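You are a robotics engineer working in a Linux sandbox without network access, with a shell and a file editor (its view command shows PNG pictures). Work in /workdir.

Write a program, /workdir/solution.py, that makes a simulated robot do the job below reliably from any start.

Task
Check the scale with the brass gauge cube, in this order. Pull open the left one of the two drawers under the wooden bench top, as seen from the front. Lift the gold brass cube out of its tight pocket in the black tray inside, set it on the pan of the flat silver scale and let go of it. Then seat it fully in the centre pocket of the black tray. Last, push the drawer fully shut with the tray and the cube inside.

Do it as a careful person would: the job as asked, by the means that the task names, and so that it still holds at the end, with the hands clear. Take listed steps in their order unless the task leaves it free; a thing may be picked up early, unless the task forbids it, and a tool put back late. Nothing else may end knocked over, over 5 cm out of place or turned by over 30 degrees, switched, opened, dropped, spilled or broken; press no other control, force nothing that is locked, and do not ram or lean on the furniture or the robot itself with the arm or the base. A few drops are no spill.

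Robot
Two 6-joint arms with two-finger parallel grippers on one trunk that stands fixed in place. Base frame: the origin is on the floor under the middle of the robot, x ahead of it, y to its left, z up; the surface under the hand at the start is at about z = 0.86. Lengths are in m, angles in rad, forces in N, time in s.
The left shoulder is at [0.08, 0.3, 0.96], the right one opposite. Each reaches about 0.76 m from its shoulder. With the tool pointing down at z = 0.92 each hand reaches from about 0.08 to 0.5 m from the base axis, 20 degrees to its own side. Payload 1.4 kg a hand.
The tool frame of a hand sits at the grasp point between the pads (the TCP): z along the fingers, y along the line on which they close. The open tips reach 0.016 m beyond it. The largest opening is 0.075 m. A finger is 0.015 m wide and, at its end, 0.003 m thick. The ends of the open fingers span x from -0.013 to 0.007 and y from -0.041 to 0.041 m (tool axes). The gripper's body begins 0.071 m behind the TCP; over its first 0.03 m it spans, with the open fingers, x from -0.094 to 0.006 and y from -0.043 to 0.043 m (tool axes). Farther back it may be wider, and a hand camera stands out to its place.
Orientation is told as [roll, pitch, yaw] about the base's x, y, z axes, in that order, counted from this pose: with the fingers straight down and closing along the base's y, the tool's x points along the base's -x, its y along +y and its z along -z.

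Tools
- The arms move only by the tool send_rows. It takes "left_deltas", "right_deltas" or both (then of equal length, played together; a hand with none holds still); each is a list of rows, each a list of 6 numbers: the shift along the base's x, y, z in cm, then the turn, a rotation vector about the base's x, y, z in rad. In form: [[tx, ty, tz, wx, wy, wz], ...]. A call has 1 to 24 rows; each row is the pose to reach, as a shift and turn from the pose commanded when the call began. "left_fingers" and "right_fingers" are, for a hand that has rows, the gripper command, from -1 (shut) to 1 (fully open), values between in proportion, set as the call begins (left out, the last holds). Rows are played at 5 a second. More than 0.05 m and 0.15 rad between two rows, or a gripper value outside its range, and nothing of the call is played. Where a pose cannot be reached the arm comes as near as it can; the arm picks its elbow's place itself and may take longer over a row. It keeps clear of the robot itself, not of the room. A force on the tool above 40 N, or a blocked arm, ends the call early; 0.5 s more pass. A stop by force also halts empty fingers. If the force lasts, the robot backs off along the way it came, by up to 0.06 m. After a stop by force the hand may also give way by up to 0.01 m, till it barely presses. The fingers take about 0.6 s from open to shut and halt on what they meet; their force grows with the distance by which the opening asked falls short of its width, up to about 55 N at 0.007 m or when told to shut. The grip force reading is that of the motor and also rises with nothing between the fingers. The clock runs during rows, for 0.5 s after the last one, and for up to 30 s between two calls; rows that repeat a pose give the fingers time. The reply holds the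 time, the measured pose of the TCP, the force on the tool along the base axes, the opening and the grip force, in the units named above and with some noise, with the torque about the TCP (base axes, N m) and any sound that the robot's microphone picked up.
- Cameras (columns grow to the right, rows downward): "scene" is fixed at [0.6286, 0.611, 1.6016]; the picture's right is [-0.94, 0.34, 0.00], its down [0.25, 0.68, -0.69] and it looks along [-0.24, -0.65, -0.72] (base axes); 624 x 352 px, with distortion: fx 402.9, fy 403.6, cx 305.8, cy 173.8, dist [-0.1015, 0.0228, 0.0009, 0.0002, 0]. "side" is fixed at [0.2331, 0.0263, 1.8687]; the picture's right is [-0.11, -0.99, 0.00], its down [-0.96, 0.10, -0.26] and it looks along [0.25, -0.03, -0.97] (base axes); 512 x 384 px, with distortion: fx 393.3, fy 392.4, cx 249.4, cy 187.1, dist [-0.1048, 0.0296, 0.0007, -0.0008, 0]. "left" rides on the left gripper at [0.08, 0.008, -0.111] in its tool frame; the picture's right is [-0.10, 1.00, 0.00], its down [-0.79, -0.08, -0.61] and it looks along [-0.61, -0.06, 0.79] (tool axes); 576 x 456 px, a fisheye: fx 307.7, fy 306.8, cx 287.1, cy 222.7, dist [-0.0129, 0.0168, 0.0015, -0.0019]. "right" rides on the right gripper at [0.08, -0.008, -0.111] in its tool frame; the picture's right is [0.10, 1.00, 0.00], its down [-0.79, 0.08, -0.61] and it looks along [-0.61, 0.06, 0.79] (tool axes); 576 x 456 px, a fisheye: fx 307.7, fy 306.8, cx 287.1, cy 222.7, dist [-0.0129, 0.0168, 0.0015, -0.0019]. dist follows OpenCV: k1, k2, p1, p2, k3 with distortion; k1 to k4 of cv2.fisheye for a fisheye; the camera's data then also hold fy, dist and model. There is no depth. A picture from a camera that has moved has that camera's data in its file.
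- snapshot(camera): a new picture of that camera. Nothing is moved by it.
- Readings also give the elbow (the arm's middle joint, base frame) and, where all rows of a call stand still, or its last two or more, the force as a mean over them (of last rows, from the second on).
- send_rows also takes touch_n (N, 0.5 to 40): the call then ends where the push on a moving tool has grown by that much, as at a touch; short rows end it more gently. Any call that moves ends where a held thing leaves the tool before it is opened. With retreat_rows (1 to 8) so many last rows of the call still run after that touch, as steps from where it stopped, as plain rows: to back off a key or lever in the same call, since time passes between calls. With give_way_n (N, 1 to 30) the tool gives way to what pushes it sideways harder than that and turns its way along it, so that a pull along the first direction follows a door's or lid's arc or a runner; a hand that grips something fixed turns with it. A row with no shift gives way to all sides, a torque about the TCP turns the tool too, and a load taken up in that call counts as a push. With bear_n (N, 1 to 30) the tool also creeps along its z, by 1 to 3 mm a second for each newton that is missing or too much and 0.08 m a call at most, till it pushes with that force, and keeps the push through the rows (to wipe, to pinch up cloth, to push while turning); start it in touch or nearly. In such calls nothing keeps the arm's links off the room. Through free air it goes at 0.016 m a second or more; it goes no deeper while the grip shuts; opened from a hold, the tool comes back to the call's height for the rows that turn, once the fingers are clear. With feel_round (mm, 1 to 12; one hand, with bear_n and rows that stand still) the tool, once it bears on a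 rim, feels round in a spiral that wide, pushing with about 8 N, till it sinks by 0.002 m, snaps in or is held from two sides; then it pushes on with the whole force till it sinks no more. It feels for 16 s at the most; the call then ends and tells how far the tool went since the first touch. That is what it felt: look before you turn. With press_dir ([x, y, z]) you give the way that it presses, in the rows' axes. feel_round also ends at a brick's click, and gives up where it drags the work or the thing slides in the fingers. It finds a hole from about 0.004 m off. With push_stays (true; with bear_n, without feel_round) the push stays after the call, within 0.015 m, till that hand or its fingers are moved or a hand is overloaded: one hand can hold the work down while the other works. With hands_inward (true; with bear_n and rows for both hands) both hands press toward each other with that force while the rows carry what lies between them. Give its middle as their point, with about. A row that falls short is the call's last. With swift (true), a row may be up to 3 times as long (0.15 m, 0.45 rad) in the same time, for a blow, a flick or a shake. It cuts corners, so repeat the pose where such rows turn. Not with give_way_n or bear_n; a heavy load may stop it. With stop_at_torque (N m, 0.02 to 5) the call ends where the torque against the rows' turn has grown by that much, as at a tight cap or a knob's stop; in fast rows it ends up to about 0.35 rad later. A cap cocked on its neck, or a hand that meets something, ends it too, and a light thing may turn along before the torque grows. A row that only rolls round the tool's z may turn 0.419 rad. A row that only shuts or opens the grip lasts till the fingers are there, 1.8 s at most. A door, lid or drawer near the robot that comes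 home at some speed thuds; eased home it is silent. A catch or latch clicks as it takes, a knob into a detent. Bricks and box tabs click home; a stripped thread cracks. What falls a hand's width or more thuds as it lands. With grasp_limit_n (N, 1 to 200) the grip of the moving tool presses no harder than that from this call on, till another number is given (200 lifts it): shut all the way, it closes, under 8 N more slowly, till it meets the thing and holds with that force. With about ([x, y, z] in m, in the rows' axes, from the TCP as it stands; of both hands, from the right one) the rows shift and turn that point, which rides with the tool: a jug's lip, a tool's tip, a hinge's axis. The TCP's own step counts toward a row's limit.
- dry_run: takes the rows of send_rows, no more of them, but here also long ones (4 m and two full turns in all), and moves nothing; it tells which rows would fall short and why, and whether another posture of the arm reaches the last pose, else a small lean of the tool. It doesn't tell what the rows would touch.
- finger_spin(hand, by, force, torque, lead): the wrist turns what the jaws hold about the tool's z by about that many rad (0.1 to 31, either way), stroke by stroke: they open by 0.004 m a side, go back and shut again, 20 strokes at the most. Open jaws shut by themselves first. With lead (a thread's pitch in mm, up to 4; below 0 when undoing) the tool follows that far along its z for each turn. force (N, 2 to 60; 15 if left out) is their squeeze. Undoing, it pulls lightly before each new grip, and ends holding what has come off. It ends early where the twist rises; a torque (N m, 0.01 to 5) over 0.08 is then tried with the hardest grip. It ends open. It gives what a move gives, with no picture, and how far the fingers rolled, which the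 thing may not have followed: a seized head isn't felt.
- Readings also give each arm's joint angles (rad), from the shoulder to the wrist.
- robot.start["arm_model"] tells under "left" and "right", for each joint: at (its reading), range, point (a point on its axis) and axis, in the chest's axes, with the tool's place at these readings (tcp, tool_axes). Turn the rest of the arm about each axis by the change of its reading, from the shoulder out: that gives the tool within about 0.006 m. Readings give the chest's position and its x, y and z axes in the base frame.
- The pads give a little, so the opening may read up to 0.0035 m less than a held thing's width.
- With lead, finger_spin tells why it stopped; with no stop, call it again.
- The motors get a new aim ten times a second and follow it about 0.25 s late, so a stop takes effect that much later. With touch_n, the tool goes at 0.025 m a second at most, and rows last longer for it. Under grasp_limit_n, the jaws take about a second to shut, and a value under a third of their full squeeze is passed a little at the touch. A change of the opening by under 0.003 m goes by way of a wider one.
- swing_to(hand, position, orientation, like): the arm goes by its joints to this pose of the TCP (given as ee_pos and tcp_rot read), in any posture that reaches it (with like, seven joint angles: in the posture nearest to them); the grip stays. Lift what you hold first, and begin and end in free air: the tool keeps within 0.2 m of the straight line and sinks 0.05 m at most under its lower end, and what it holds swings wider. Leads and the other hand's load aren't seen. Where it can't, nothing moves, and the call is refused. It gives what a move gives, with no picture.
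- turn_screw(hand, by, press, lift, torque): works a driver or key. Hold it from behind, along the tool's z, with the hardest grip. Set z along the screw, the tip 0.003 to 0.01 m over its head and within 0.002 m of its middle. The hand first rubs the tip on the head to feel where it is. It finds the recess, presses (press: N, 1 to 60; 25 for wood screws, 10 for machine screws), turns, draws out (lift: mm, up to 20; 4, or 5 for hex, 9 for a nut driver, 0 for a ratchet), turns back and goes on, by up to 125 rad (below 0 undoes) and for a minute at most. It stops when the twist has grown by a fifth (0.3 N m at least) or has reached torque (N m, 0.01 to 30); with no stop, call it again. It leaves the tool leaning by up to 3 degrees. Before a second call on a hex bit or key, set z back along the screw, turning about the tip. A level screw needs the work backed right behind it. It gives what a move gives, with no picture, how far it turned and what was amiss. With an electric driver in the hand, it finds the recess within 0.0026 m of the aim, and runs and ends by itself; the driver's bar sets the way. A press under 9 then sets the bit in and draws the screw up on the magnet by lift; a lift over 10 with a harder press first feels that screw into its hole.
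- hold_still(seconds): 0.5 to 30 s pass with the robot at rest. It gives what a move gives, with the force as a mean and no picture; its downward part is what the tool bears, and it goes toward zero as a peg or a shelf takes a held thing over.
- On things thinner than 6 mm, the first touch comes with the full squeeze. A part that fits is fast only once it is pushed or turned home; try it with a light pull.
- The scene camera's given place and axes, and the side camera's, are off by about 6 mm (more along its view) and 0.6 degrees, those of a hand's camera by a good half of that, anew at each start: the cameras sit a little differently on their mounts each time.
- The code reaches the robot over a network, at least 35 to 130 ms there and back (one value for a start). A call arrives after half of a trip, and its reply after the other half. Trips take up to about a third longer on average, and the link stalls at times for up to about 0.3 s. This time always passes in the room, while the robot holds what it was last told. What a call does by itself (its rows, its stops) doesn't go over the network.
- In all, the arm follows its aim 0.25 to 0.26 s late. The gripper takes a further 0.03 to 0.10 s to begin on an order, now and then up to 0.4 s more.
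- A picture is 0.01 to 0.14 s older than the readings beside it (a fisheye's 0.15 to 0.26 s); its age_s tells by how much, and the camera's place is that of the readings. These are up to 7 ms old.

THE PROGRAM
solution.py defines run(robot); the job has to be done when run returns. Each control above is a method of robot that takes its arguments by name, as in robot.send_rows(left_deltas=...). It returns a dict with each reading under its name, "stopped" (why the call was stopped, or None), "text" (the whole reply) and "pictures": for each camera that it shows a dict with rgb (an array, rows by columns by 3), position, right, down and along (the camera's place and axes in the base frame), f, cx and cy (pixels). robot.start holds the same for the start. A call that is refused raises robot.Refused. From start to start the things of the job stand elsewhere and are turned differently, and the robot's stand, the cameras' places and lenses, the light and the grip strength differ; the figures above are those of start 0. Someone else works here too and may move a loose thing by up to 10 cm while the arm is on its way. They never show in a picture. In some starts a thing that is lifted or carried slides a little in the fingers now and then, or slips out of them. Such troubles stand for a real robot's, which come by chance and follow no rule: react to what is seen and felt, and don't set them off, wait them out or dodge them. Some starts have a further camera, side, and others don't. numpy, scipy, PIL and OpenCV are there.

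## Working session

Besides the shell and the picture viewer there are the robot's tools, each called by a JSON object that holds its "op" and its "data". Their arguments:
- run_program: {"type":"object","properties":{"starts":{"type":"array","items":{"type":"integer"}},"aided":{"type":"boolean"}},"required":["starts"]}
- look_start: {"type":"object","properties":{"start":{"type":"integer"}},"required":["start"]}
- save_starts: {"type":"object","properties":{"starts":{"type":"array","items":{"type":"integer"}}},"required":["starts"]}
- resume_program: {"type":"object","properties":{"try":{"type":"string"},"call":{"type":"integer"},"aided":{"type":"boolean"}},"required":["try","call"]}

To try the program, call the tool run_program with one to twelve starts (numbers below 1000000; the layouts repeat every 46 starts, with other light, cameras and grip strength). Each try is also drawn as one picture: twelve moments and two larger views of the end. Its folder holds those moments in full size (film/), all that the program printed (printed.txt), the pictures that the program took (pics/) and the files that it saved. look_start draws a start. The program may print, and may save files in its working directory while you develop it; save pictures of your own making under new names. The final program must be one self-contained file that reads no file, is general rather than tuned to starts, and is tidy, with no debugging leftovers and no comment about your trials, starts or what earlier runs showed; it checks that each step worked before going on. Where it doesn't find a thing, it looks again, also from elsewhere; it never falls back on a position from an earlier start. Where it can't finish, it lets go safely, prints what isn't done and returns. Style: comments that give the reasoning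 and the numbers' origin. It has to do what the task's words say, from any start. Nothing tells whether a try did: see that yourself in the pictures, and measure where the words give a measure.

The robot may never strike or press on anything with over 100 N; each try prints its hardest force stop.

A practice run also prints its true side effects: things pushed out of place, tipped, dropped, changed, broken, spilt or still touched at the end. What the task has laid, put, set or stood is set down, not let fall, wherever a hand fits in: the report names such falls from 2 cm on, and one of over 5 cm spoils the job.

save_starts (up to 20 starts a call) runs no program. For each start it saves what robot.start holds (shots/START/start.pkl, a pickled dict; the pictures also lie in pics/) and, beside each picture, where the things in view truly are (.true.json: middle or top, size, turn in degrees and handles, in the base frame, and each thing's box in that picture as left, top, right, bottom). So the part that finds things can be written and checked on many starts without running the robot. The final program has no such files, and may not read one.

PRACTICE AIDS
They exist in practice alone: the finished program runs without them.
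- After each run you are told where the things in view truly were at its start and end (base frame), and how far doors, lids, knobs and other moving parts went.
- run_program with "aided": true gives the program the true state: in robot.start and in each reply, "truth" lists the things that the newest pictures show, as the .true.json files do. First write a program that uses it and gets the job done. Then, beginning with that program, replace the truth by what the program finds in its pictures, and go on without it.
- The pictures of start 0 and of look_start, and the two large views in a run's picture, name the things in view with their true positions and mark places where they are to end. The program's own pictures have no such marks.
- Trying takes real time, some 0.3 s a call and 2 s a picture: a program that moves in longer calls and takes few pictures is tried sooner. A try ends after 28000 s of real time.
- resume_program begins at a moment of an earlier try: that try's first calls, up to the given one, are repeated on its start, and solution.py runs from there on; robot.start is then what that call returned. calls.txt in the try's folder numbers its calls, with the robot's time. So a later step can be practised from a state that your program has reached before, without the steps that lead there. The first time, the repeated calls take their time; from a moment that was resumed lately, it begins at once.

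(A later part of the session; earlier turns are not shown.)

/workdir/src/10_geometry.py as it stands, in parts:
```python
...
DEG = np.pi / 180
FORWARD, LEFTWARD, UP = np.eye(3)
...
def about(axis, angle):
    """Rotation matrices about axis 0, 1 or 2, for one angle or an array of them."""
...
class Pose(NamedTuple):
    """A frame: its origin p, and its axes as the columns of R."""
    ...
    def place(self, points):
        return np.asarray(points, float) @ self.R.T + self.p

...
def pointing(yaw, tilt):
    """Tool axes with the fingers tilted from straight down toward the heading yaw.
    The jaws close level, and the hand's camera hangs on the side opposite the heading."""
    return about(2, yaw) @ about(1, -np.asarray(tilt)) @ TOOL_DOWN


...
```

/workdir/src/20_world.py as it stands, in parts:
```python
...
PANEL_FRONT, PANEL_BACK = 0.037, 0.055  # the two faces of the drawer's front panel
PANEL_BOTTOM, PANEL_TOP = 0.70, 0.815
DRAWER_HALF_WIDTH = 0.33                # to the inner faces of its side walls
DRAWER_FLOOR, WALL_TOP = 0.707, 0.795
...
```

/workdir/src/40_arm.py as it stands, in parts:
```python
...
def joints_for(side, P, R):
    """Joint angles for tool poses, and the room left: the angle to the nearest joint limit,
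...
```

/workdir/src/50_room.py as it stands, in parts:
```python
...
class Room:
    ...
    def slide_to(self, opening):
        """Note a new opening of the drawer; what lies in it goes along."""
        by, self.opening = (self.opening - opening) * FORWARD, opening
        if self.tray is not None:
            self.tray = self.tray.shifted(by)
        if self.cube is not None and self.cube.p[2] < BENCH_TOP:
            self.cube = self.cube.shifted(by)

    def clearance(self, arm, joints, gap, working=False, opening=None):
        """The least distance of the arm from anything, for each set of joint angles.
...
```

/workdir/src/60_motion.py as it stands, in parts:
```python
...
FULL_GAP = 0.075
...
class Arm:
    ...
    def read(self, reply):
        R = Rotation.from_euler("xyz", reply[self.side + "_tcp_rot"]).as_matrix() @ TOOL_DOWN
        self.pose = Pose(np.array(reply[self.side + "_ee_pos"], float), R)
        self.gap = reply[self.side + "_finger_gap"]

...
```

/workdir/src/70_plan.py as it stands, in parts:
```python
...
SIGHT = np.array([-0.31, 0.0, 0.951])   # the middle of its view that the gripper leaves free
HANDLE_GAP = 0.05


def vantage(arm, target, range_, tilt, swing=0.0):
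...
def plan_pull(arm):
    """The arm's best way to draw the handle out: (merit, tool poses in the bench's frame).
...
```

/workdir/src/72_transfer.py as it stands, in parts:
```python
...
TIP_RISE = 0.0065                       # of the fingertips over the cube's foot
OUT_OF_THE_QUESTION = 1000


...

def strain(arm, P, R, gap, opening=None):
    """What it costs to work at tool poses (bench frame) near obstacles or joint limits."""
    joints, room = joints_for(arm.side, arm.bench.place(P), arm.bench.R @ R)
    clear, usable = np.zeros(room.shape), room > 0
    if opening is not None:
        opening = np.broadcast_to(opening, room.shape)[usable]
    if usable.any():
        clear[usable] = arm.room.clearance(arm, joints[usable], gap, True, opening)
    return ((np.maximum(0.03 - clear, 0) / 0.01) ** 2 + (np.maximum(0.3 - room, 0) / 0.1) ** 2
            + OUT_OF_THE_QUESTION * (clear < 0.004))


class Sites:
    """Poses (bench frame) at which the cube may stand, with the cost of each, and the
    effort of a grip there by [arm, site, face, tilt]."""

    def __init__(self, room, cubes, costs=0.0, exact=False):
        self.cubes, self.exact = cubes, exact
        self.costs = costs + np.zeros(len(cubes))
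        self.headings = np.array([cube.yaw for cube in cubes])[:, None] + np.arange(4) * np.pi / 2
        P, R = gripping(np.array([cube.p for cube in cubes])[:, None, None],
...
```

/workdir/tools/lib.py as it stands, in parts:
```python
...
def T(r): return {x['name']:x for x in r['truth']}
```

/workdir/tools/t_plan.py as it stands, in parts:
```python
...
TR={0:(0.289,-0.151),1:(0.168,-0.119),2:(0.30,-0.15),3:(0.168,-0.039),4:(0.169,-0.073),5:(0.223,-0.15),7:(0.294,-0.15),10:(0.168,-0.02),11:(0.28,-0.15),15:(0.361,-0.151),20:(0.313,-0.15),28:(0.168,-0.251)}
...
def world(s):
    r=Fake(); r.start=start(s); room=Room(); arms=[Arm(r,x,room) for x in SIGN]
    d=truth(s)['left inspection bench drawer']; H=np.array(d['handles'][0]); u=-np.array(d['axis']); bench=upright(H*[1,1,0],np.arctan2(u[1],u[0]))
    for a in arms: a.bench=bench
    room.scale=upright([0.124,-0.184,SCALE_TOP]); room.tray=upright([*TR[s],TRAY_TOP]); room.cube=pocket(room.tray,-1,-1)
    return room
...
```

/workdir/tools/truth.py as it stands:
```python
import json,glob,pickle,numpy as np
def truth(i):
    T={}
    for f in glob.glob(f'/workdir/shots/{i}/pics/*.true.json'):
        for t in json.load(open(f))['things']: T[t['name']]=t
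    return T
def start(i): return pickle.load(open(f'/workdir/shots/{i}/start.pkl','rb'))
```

View /tmp/m.png

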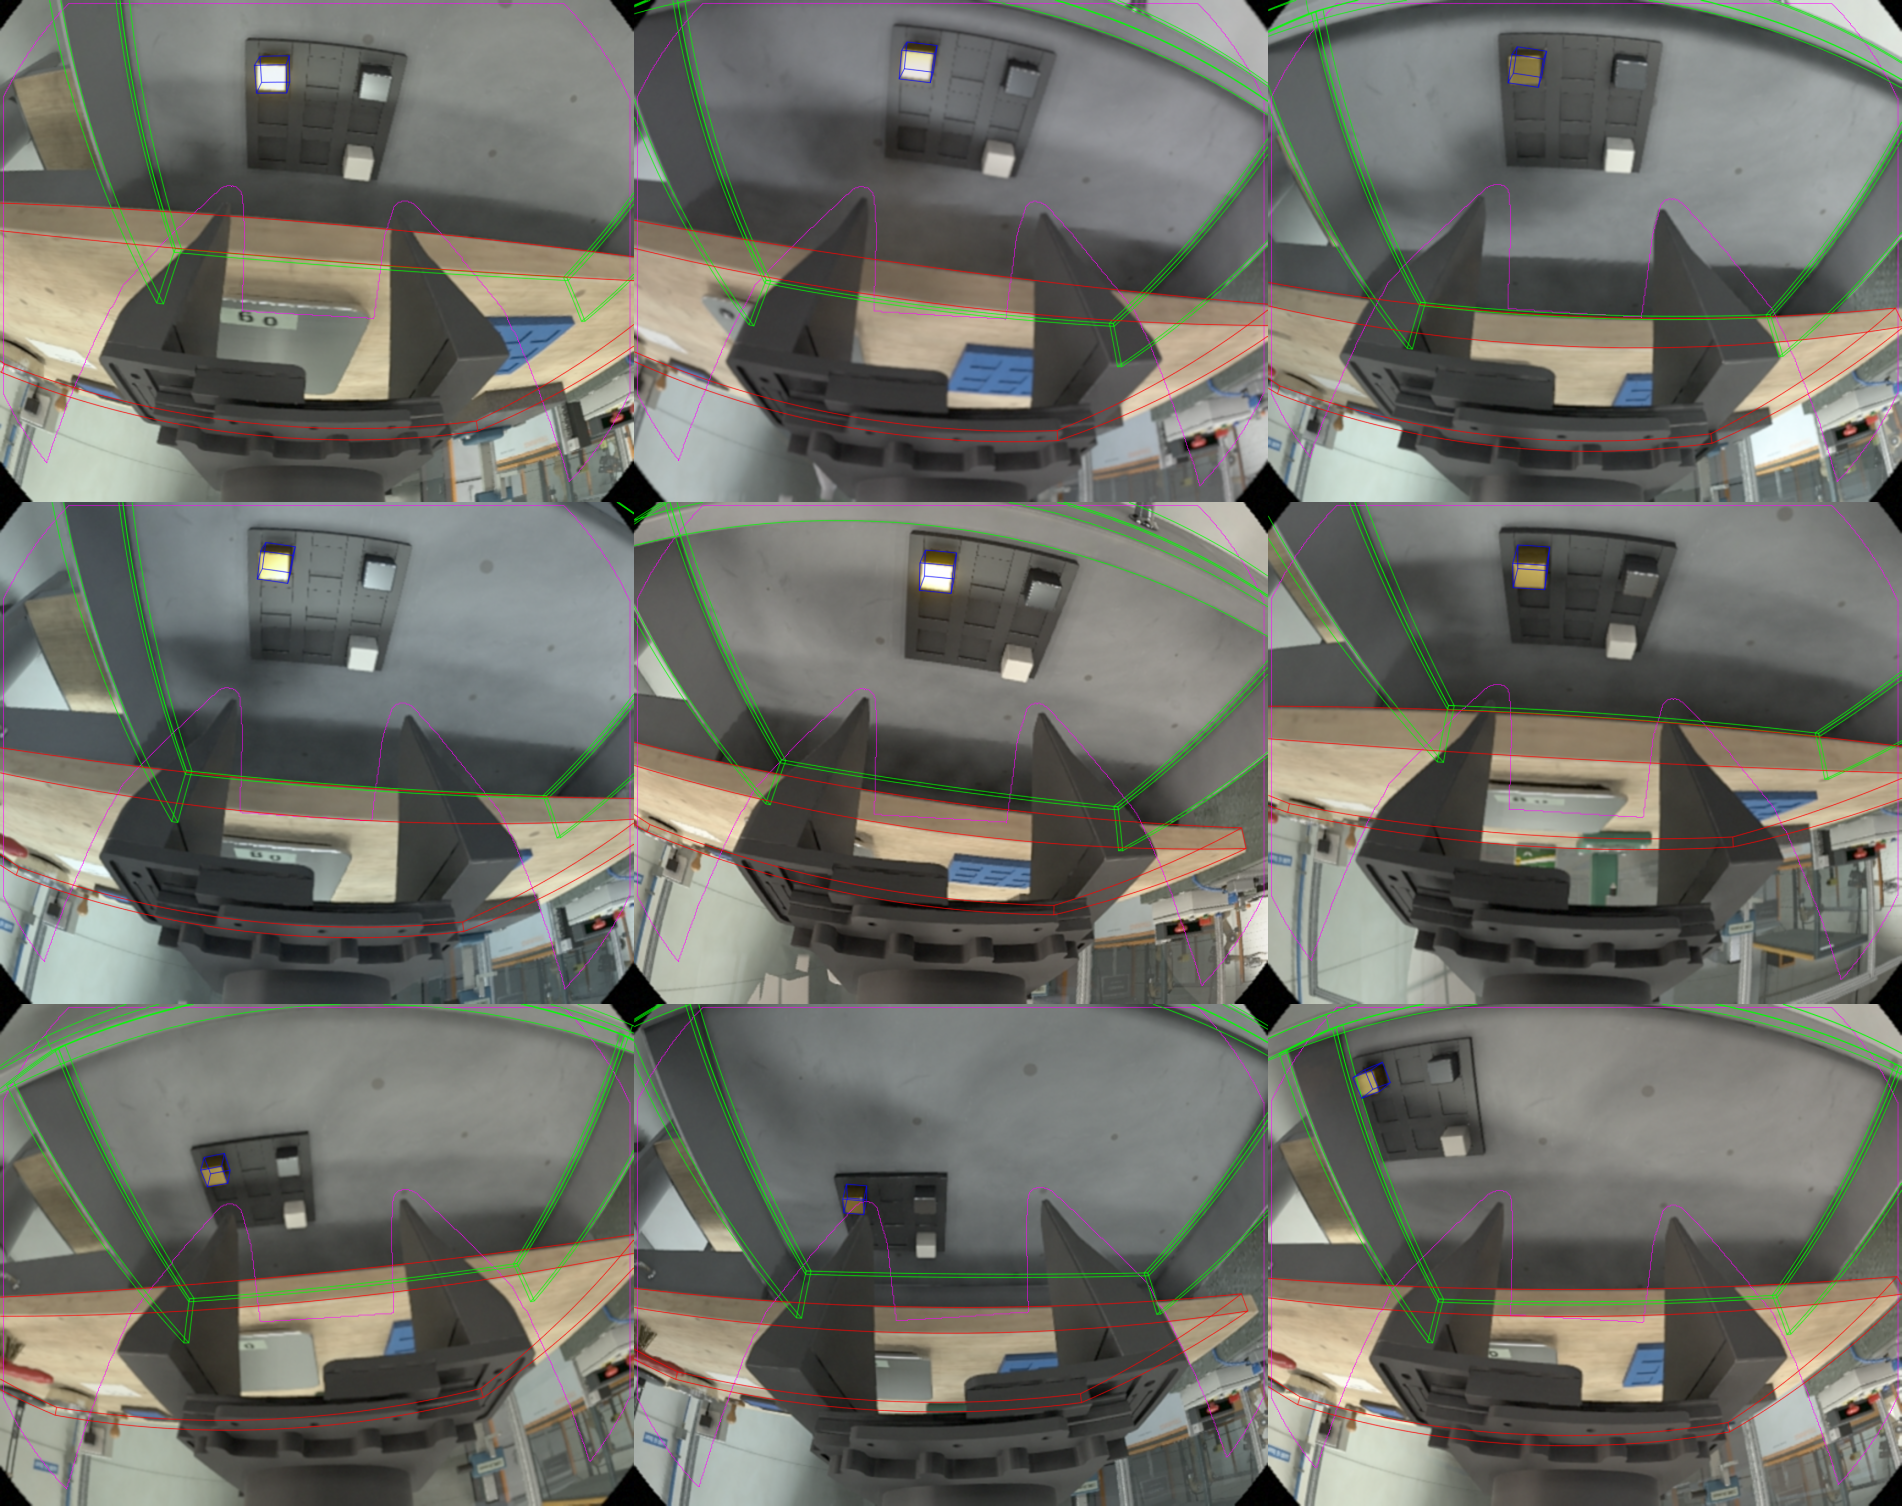

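```bash
cd /workdir && grep -h "run\|n=2[0-9]\|n=1[5-9]" runs/010_start15/log.txt | cut -c1-200 | head -12; cat >> src/70_plan.py <<'E'


def strain(arm, P, R, gap, opening=None):
    """What it costs to work at tool poses (bench frame) near obstacles or joint limits."""
    joints, room = joints_for(arm.side, arm.bench.place(P), arm.bench.R @ R)
    clear, usable = np.zeros(room.shape), room > 0
    if opening is not None:
        opening = np.broadcast_to(opening, room.shape)[usable]
    if usable.any():
        clear[usable] = arm.room.clearance(arm, joints[usable], gap, True, opening)
    return ((np.maximum(0.03 - clear, 0) / 0.01) ** 2 + (np.maximum(0.3 - room, 0) / 0.1) ** 2
            + OUT_OF_THE_QUESTION * (clear < 0.004))


def best_way(costs, P, R):
    best = np.argmin(costs)
    return costs[best], [Pose(p, r) for p, r in zip(*(
        np.broadcast_to(a, P.shape[:2] + a.shape[2:])[best] for a in (P, R)))]


def plan_slide(arm, to):
    """The arm's best way to move the drawer by its rim, where the handle is too near the
    trunk: (cost, tool poses in the bench's frame, the first and the last above the rim)."""
    out = np.r_[arm.room.opening, np.linspace(arm.room.opening, to, 5), to]
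    rise = np.array([0.05, 0, 0, 0, 0, 0, 0.05]) - 0.012
    grips = [(x, side * (DRAWER_HALF_WIDTH + 0.005), WALL_TOP, heading, tilt)
             for x in np.arange(0.1, 0.36, 0.02) for side in (1, -1) for heading in (0, 180)
             for tilt in (0, 15, 30, 45)]
    grips += [((PANEL_FRONT + PANEL_BACK) / 2, y, PANEL_TOP, heading, tilt)
              for y in np.arange(-0.28, 0.29, 0.04) for heading in (-90, 90) for tilt in (0, 15, 30)]
    grips = np.array(grips)[:, None]
    P = grips[..., :3] - out[:, None] * FORWARD + rise[:, None] * UP
    R = pointing(grips[..., 3] * DEG, grips[..., 4] * DEG)
    return best_way(strain(arm, P, R, FULL_GAP, out).max(1) + grips[:, 0, 4] / 60, P, R)


def plan_push(arm, opening):
    """The arm's best way to push the drawer shut with its closed fingertips, beside the
    handle: (cost, tool poses in the bench's frame, the first two in front of the panel).
    The fingers start steep, between the trunk and the panel, and end flat, under the top."""
    out = np.r_[opening + 0.03, opening + 0.03, np.linspace(opening, 0, 12)]
    options = np.array(list(itertools.product(
        (-90, 0, 90), (-30, 0, 30), (5, 20, 40, 60), (60, 75), (-0.3, -0.21, -0.12, 0.12, 0.21, 0.3))))
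    roll, heading, first, last = options.T[:4, :, None] * DEG
    R = pointing(heading, last + (first - last) * np.minimum(out / opening, 1)) @ about(2, roll)
    tips = np.stack(np.broadcast_arrays(PANEL_FRONT - out, options[:, 4:], 0.775), -1)
    tips[:, 0, 2] += 0.07
    P = tips - R @ [0, 0, 0.016]
    costs = strain(arm, P, R, 0.0, np.minimum(out - 0.02, opening))
    return best_way(costs.max(1) + costs.mean(1) + (abs(heading) + 0.5 * (last - first))[:, 0], P, R)
E
python3 - <<'E'
s=open('/workdir/src/72_transfer.py').read()
a=s.index("def strain"); b=s.index("class Sites")
s=s[:a]+s[b:]
s=s.replace("OUT_OF_THE_QUESTION = 1000\n","")
open('/workdir/src/72_transfer.py','w').write(s)
s=open('/workdir/src/70_plan.py').read()
s=s.replace("HANDLE_GAP = 0.05\n","HANDLE_GAP = 0.05\nOUT_OF_THE_QUESTION = 1000              # as a cost\n")
open('/workdir/src/70_plan.py','w').write(s)
E
cat > /tmp/b.py <<'E'
exec(open('/workdir/tools/t_plan.py').read().split("if __name__")[0])
for s in TR:
    room=world(s); m,way=max([plan_pull(a) for a in room.arms],key=lambda x:x[0]); o=len(way)*0.01-0.03
    room.slide_to(o)
    c=[plan_slide(a,0.42) for a in room.arms]; k=int(c[1][0]<c[0][0]); w=c[k][1][1]
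    out=f'{s} o={o:.2f} slide {"LR"[k]} {c[k][0]:.1f} {w.p.round(2)} z{w.R[:,2].round(1)} push'
    for o in (0.3,0.35,0.39,0.43):
        c=[plan_push(a,o) for a in room.arms]; k=int(c[1][0]<c[0][0]); out+=f' {"LR"[k]}{c[k][0]:.1f}(v{c[k][1][0].p[1]:.2f})'
    room.slide_to(0.43); c=[plan_slide(a,0.3) for a in room.arms]
    print(out,'back',round(min(c[0][0],c[1][0]),1))
E
python3 /tmp/b.py
```

```text
#1 t=2.0 l swing<_run_module_as_main n=7 d=[ 3.4 -2.4 49.1] p=[0.3091, 0.2997, 1.0814] F=[1.2, -0.9, 1.0] gap=0.075/0.1  ["left joints allow a turn about the tool's z of: [1.745, -2.618]"]
#2 t=4.2 r swing<_run_module_as_main n=8 d=[  68.3 -175.3   46.5] p=[0.309, -0.2992, 1.081] F=[1.4, 1.8, 4.0] gap=0.0751/0.1  ["right joints allow a turn about the tool's z of: [2.618, -1.745]"]
#3 snap left look<_run_module_as_main
#4 snap right look<_run_module_as_main
#7 t=15.3 l swing<travel n=20 d=[ 402.7 -425.7 -324. ] p=[0.6428, 0.0153, 0.7789] F=[-4.5, 2.3, 4.4] gap=0.0497/0.2  ["left joints allow a turn about the tool's z of: [3.491, -0.524]"]
#8 snap left look<_run_module_as_main
#11 snap left look<_run_module_as_main
#13 snap left look<_run_module_as_main
#14 t=24.2 l grip<_run_module_as_main n=4 d=[0. 0. 0.] p=[0.7399, -0.0105, 0.7713] F=[-7.3, 3.7, 3.9] gap=0.011/25.3  ["left joints allow a turn about the tool's z of: [1.92, -0.524]"]
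#15 t=25.5 l grip<_run_module_as_main n=4 d=[0. 0. 0.] p=[0.7399, -0.0105, 0.7714] F=[-7.1, 3.2, 4.5] gap=0.011/25.9  ["left joints allow a turn about the tool's z of: [1.92, -0.524]"]
#16 t=30.9 l _run_module_as_main n=24 d=[-294.2  293.9   15.9] p=[0.4435, 0.2937, 0.7627] F=[6.3, -0.5, -8.6] gap=0.0114/23.0  ["left joints allow a turn about the tool's z of: [3.142, -1.047]"]
#17 t=31.6 l _run_module_as_main n=1 d=[0. 0. 0.] p=[0.4435, 0.2939, 0.7625] F=[6.5, -0.5, -8.9] gap=0.0114/23.1  ["left joints allow a turn about the tool's z of: [3.142, -1.047]"]
0 o=0.40 slide R 0.0 [-0.22 -0.34  0.78] z[ 0.  0. -1.] push L4.7(v-0.21) L4.7(v-0.12) L4.7(v-0.12) L4.9(v-0.12) back 0.0
1 o=0.40 slide L 0.0 [-0.28  0.34  0.78] z[ 0.  0. -1.] push R4.6(v-0.21) R4.9(v-0.21) R4.9(v-0.21) L5.8(v0.12) back 0.0
2 o=0.40 slide R 0.0 [-0.14 -0.34  0.78] z[ 0.  0. -1.] push R4.7(v-0.12) R5.0(v-0.12) R5.8(v-0.12) R1082.1(v-0.12) back 0.2
3 o=0.36 slide L 0.0 [-0.22  0.34  0.78] z[ 0.  0. -1.] push R5.0(v-0.12) R4.9(v-0.21) L5.9(v0.21) L1253.7(v0.30) back 0.0
4 o=0.40 slide R 0.0 [-0.14 -0.34  0.78] z[ 0.  0. -1.] push L4.6(v-0.12) L4.9(v-0.12) L5.8(v-0.12) R1082.0(v-0.12) back 0.2
5 o=0.40 slide L 0.0 [-0.28  0.34  0.78] z[ 0.  0. -1.] push L4.6(v0.21) R4.9(v-0.21) L4.9(v0.21) L5.8(v0.12) back 0.0
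7 o=0.40 slide L 0.0 [-0.3  -0.34  0.78] z[ 0.  0. -1.] push L4.4(v0.21) L4.4(v0.21) L4.6(v0.21) L4.9(v0.21) back 0.2
10 o=0.36 slide L 0.0 [-0.22  0.34  0.78] z[ 0.  0. -1.] push L5.0(v0.30) L4.9(v0.30) R5.9(v-0.21) L1254.2(v0.30) back 0.0
11 o=0.36 slide L 0.0 [-0.2   0.34  0.78] z[ 0.  0. -1.] push L4.6(v0.30) L4.9(v0.30) L5.8(v0.30) L1081.9(v0.30) back 0.0
15 o=0.40 slide R 0.0 [-0.2  -0.34  0.78] z[ 0.  0. -1.] push L4.6(v-0.21) L4.7(v-0.21) L4.9(v-0.21) L5.1(v-0.21) back 0.0
20 o=0.40 slide R 0.0 [-0.24 -0.34  0.78] z[ 0.  0. -1.] push R4.7(v-0.21) R4.9(v-0.21) R5.8(v-0.21) R8.2(v-0.21) back 0.0
28 o=0.36 slide L 0.0 [-0.24  0.34  0.78] z[ 0.  0. -1.] push R4.8(v-0.30) R4.9(v-0.30) R5.9(v-0.30) L1239.5(v0.30) back 0.0
```

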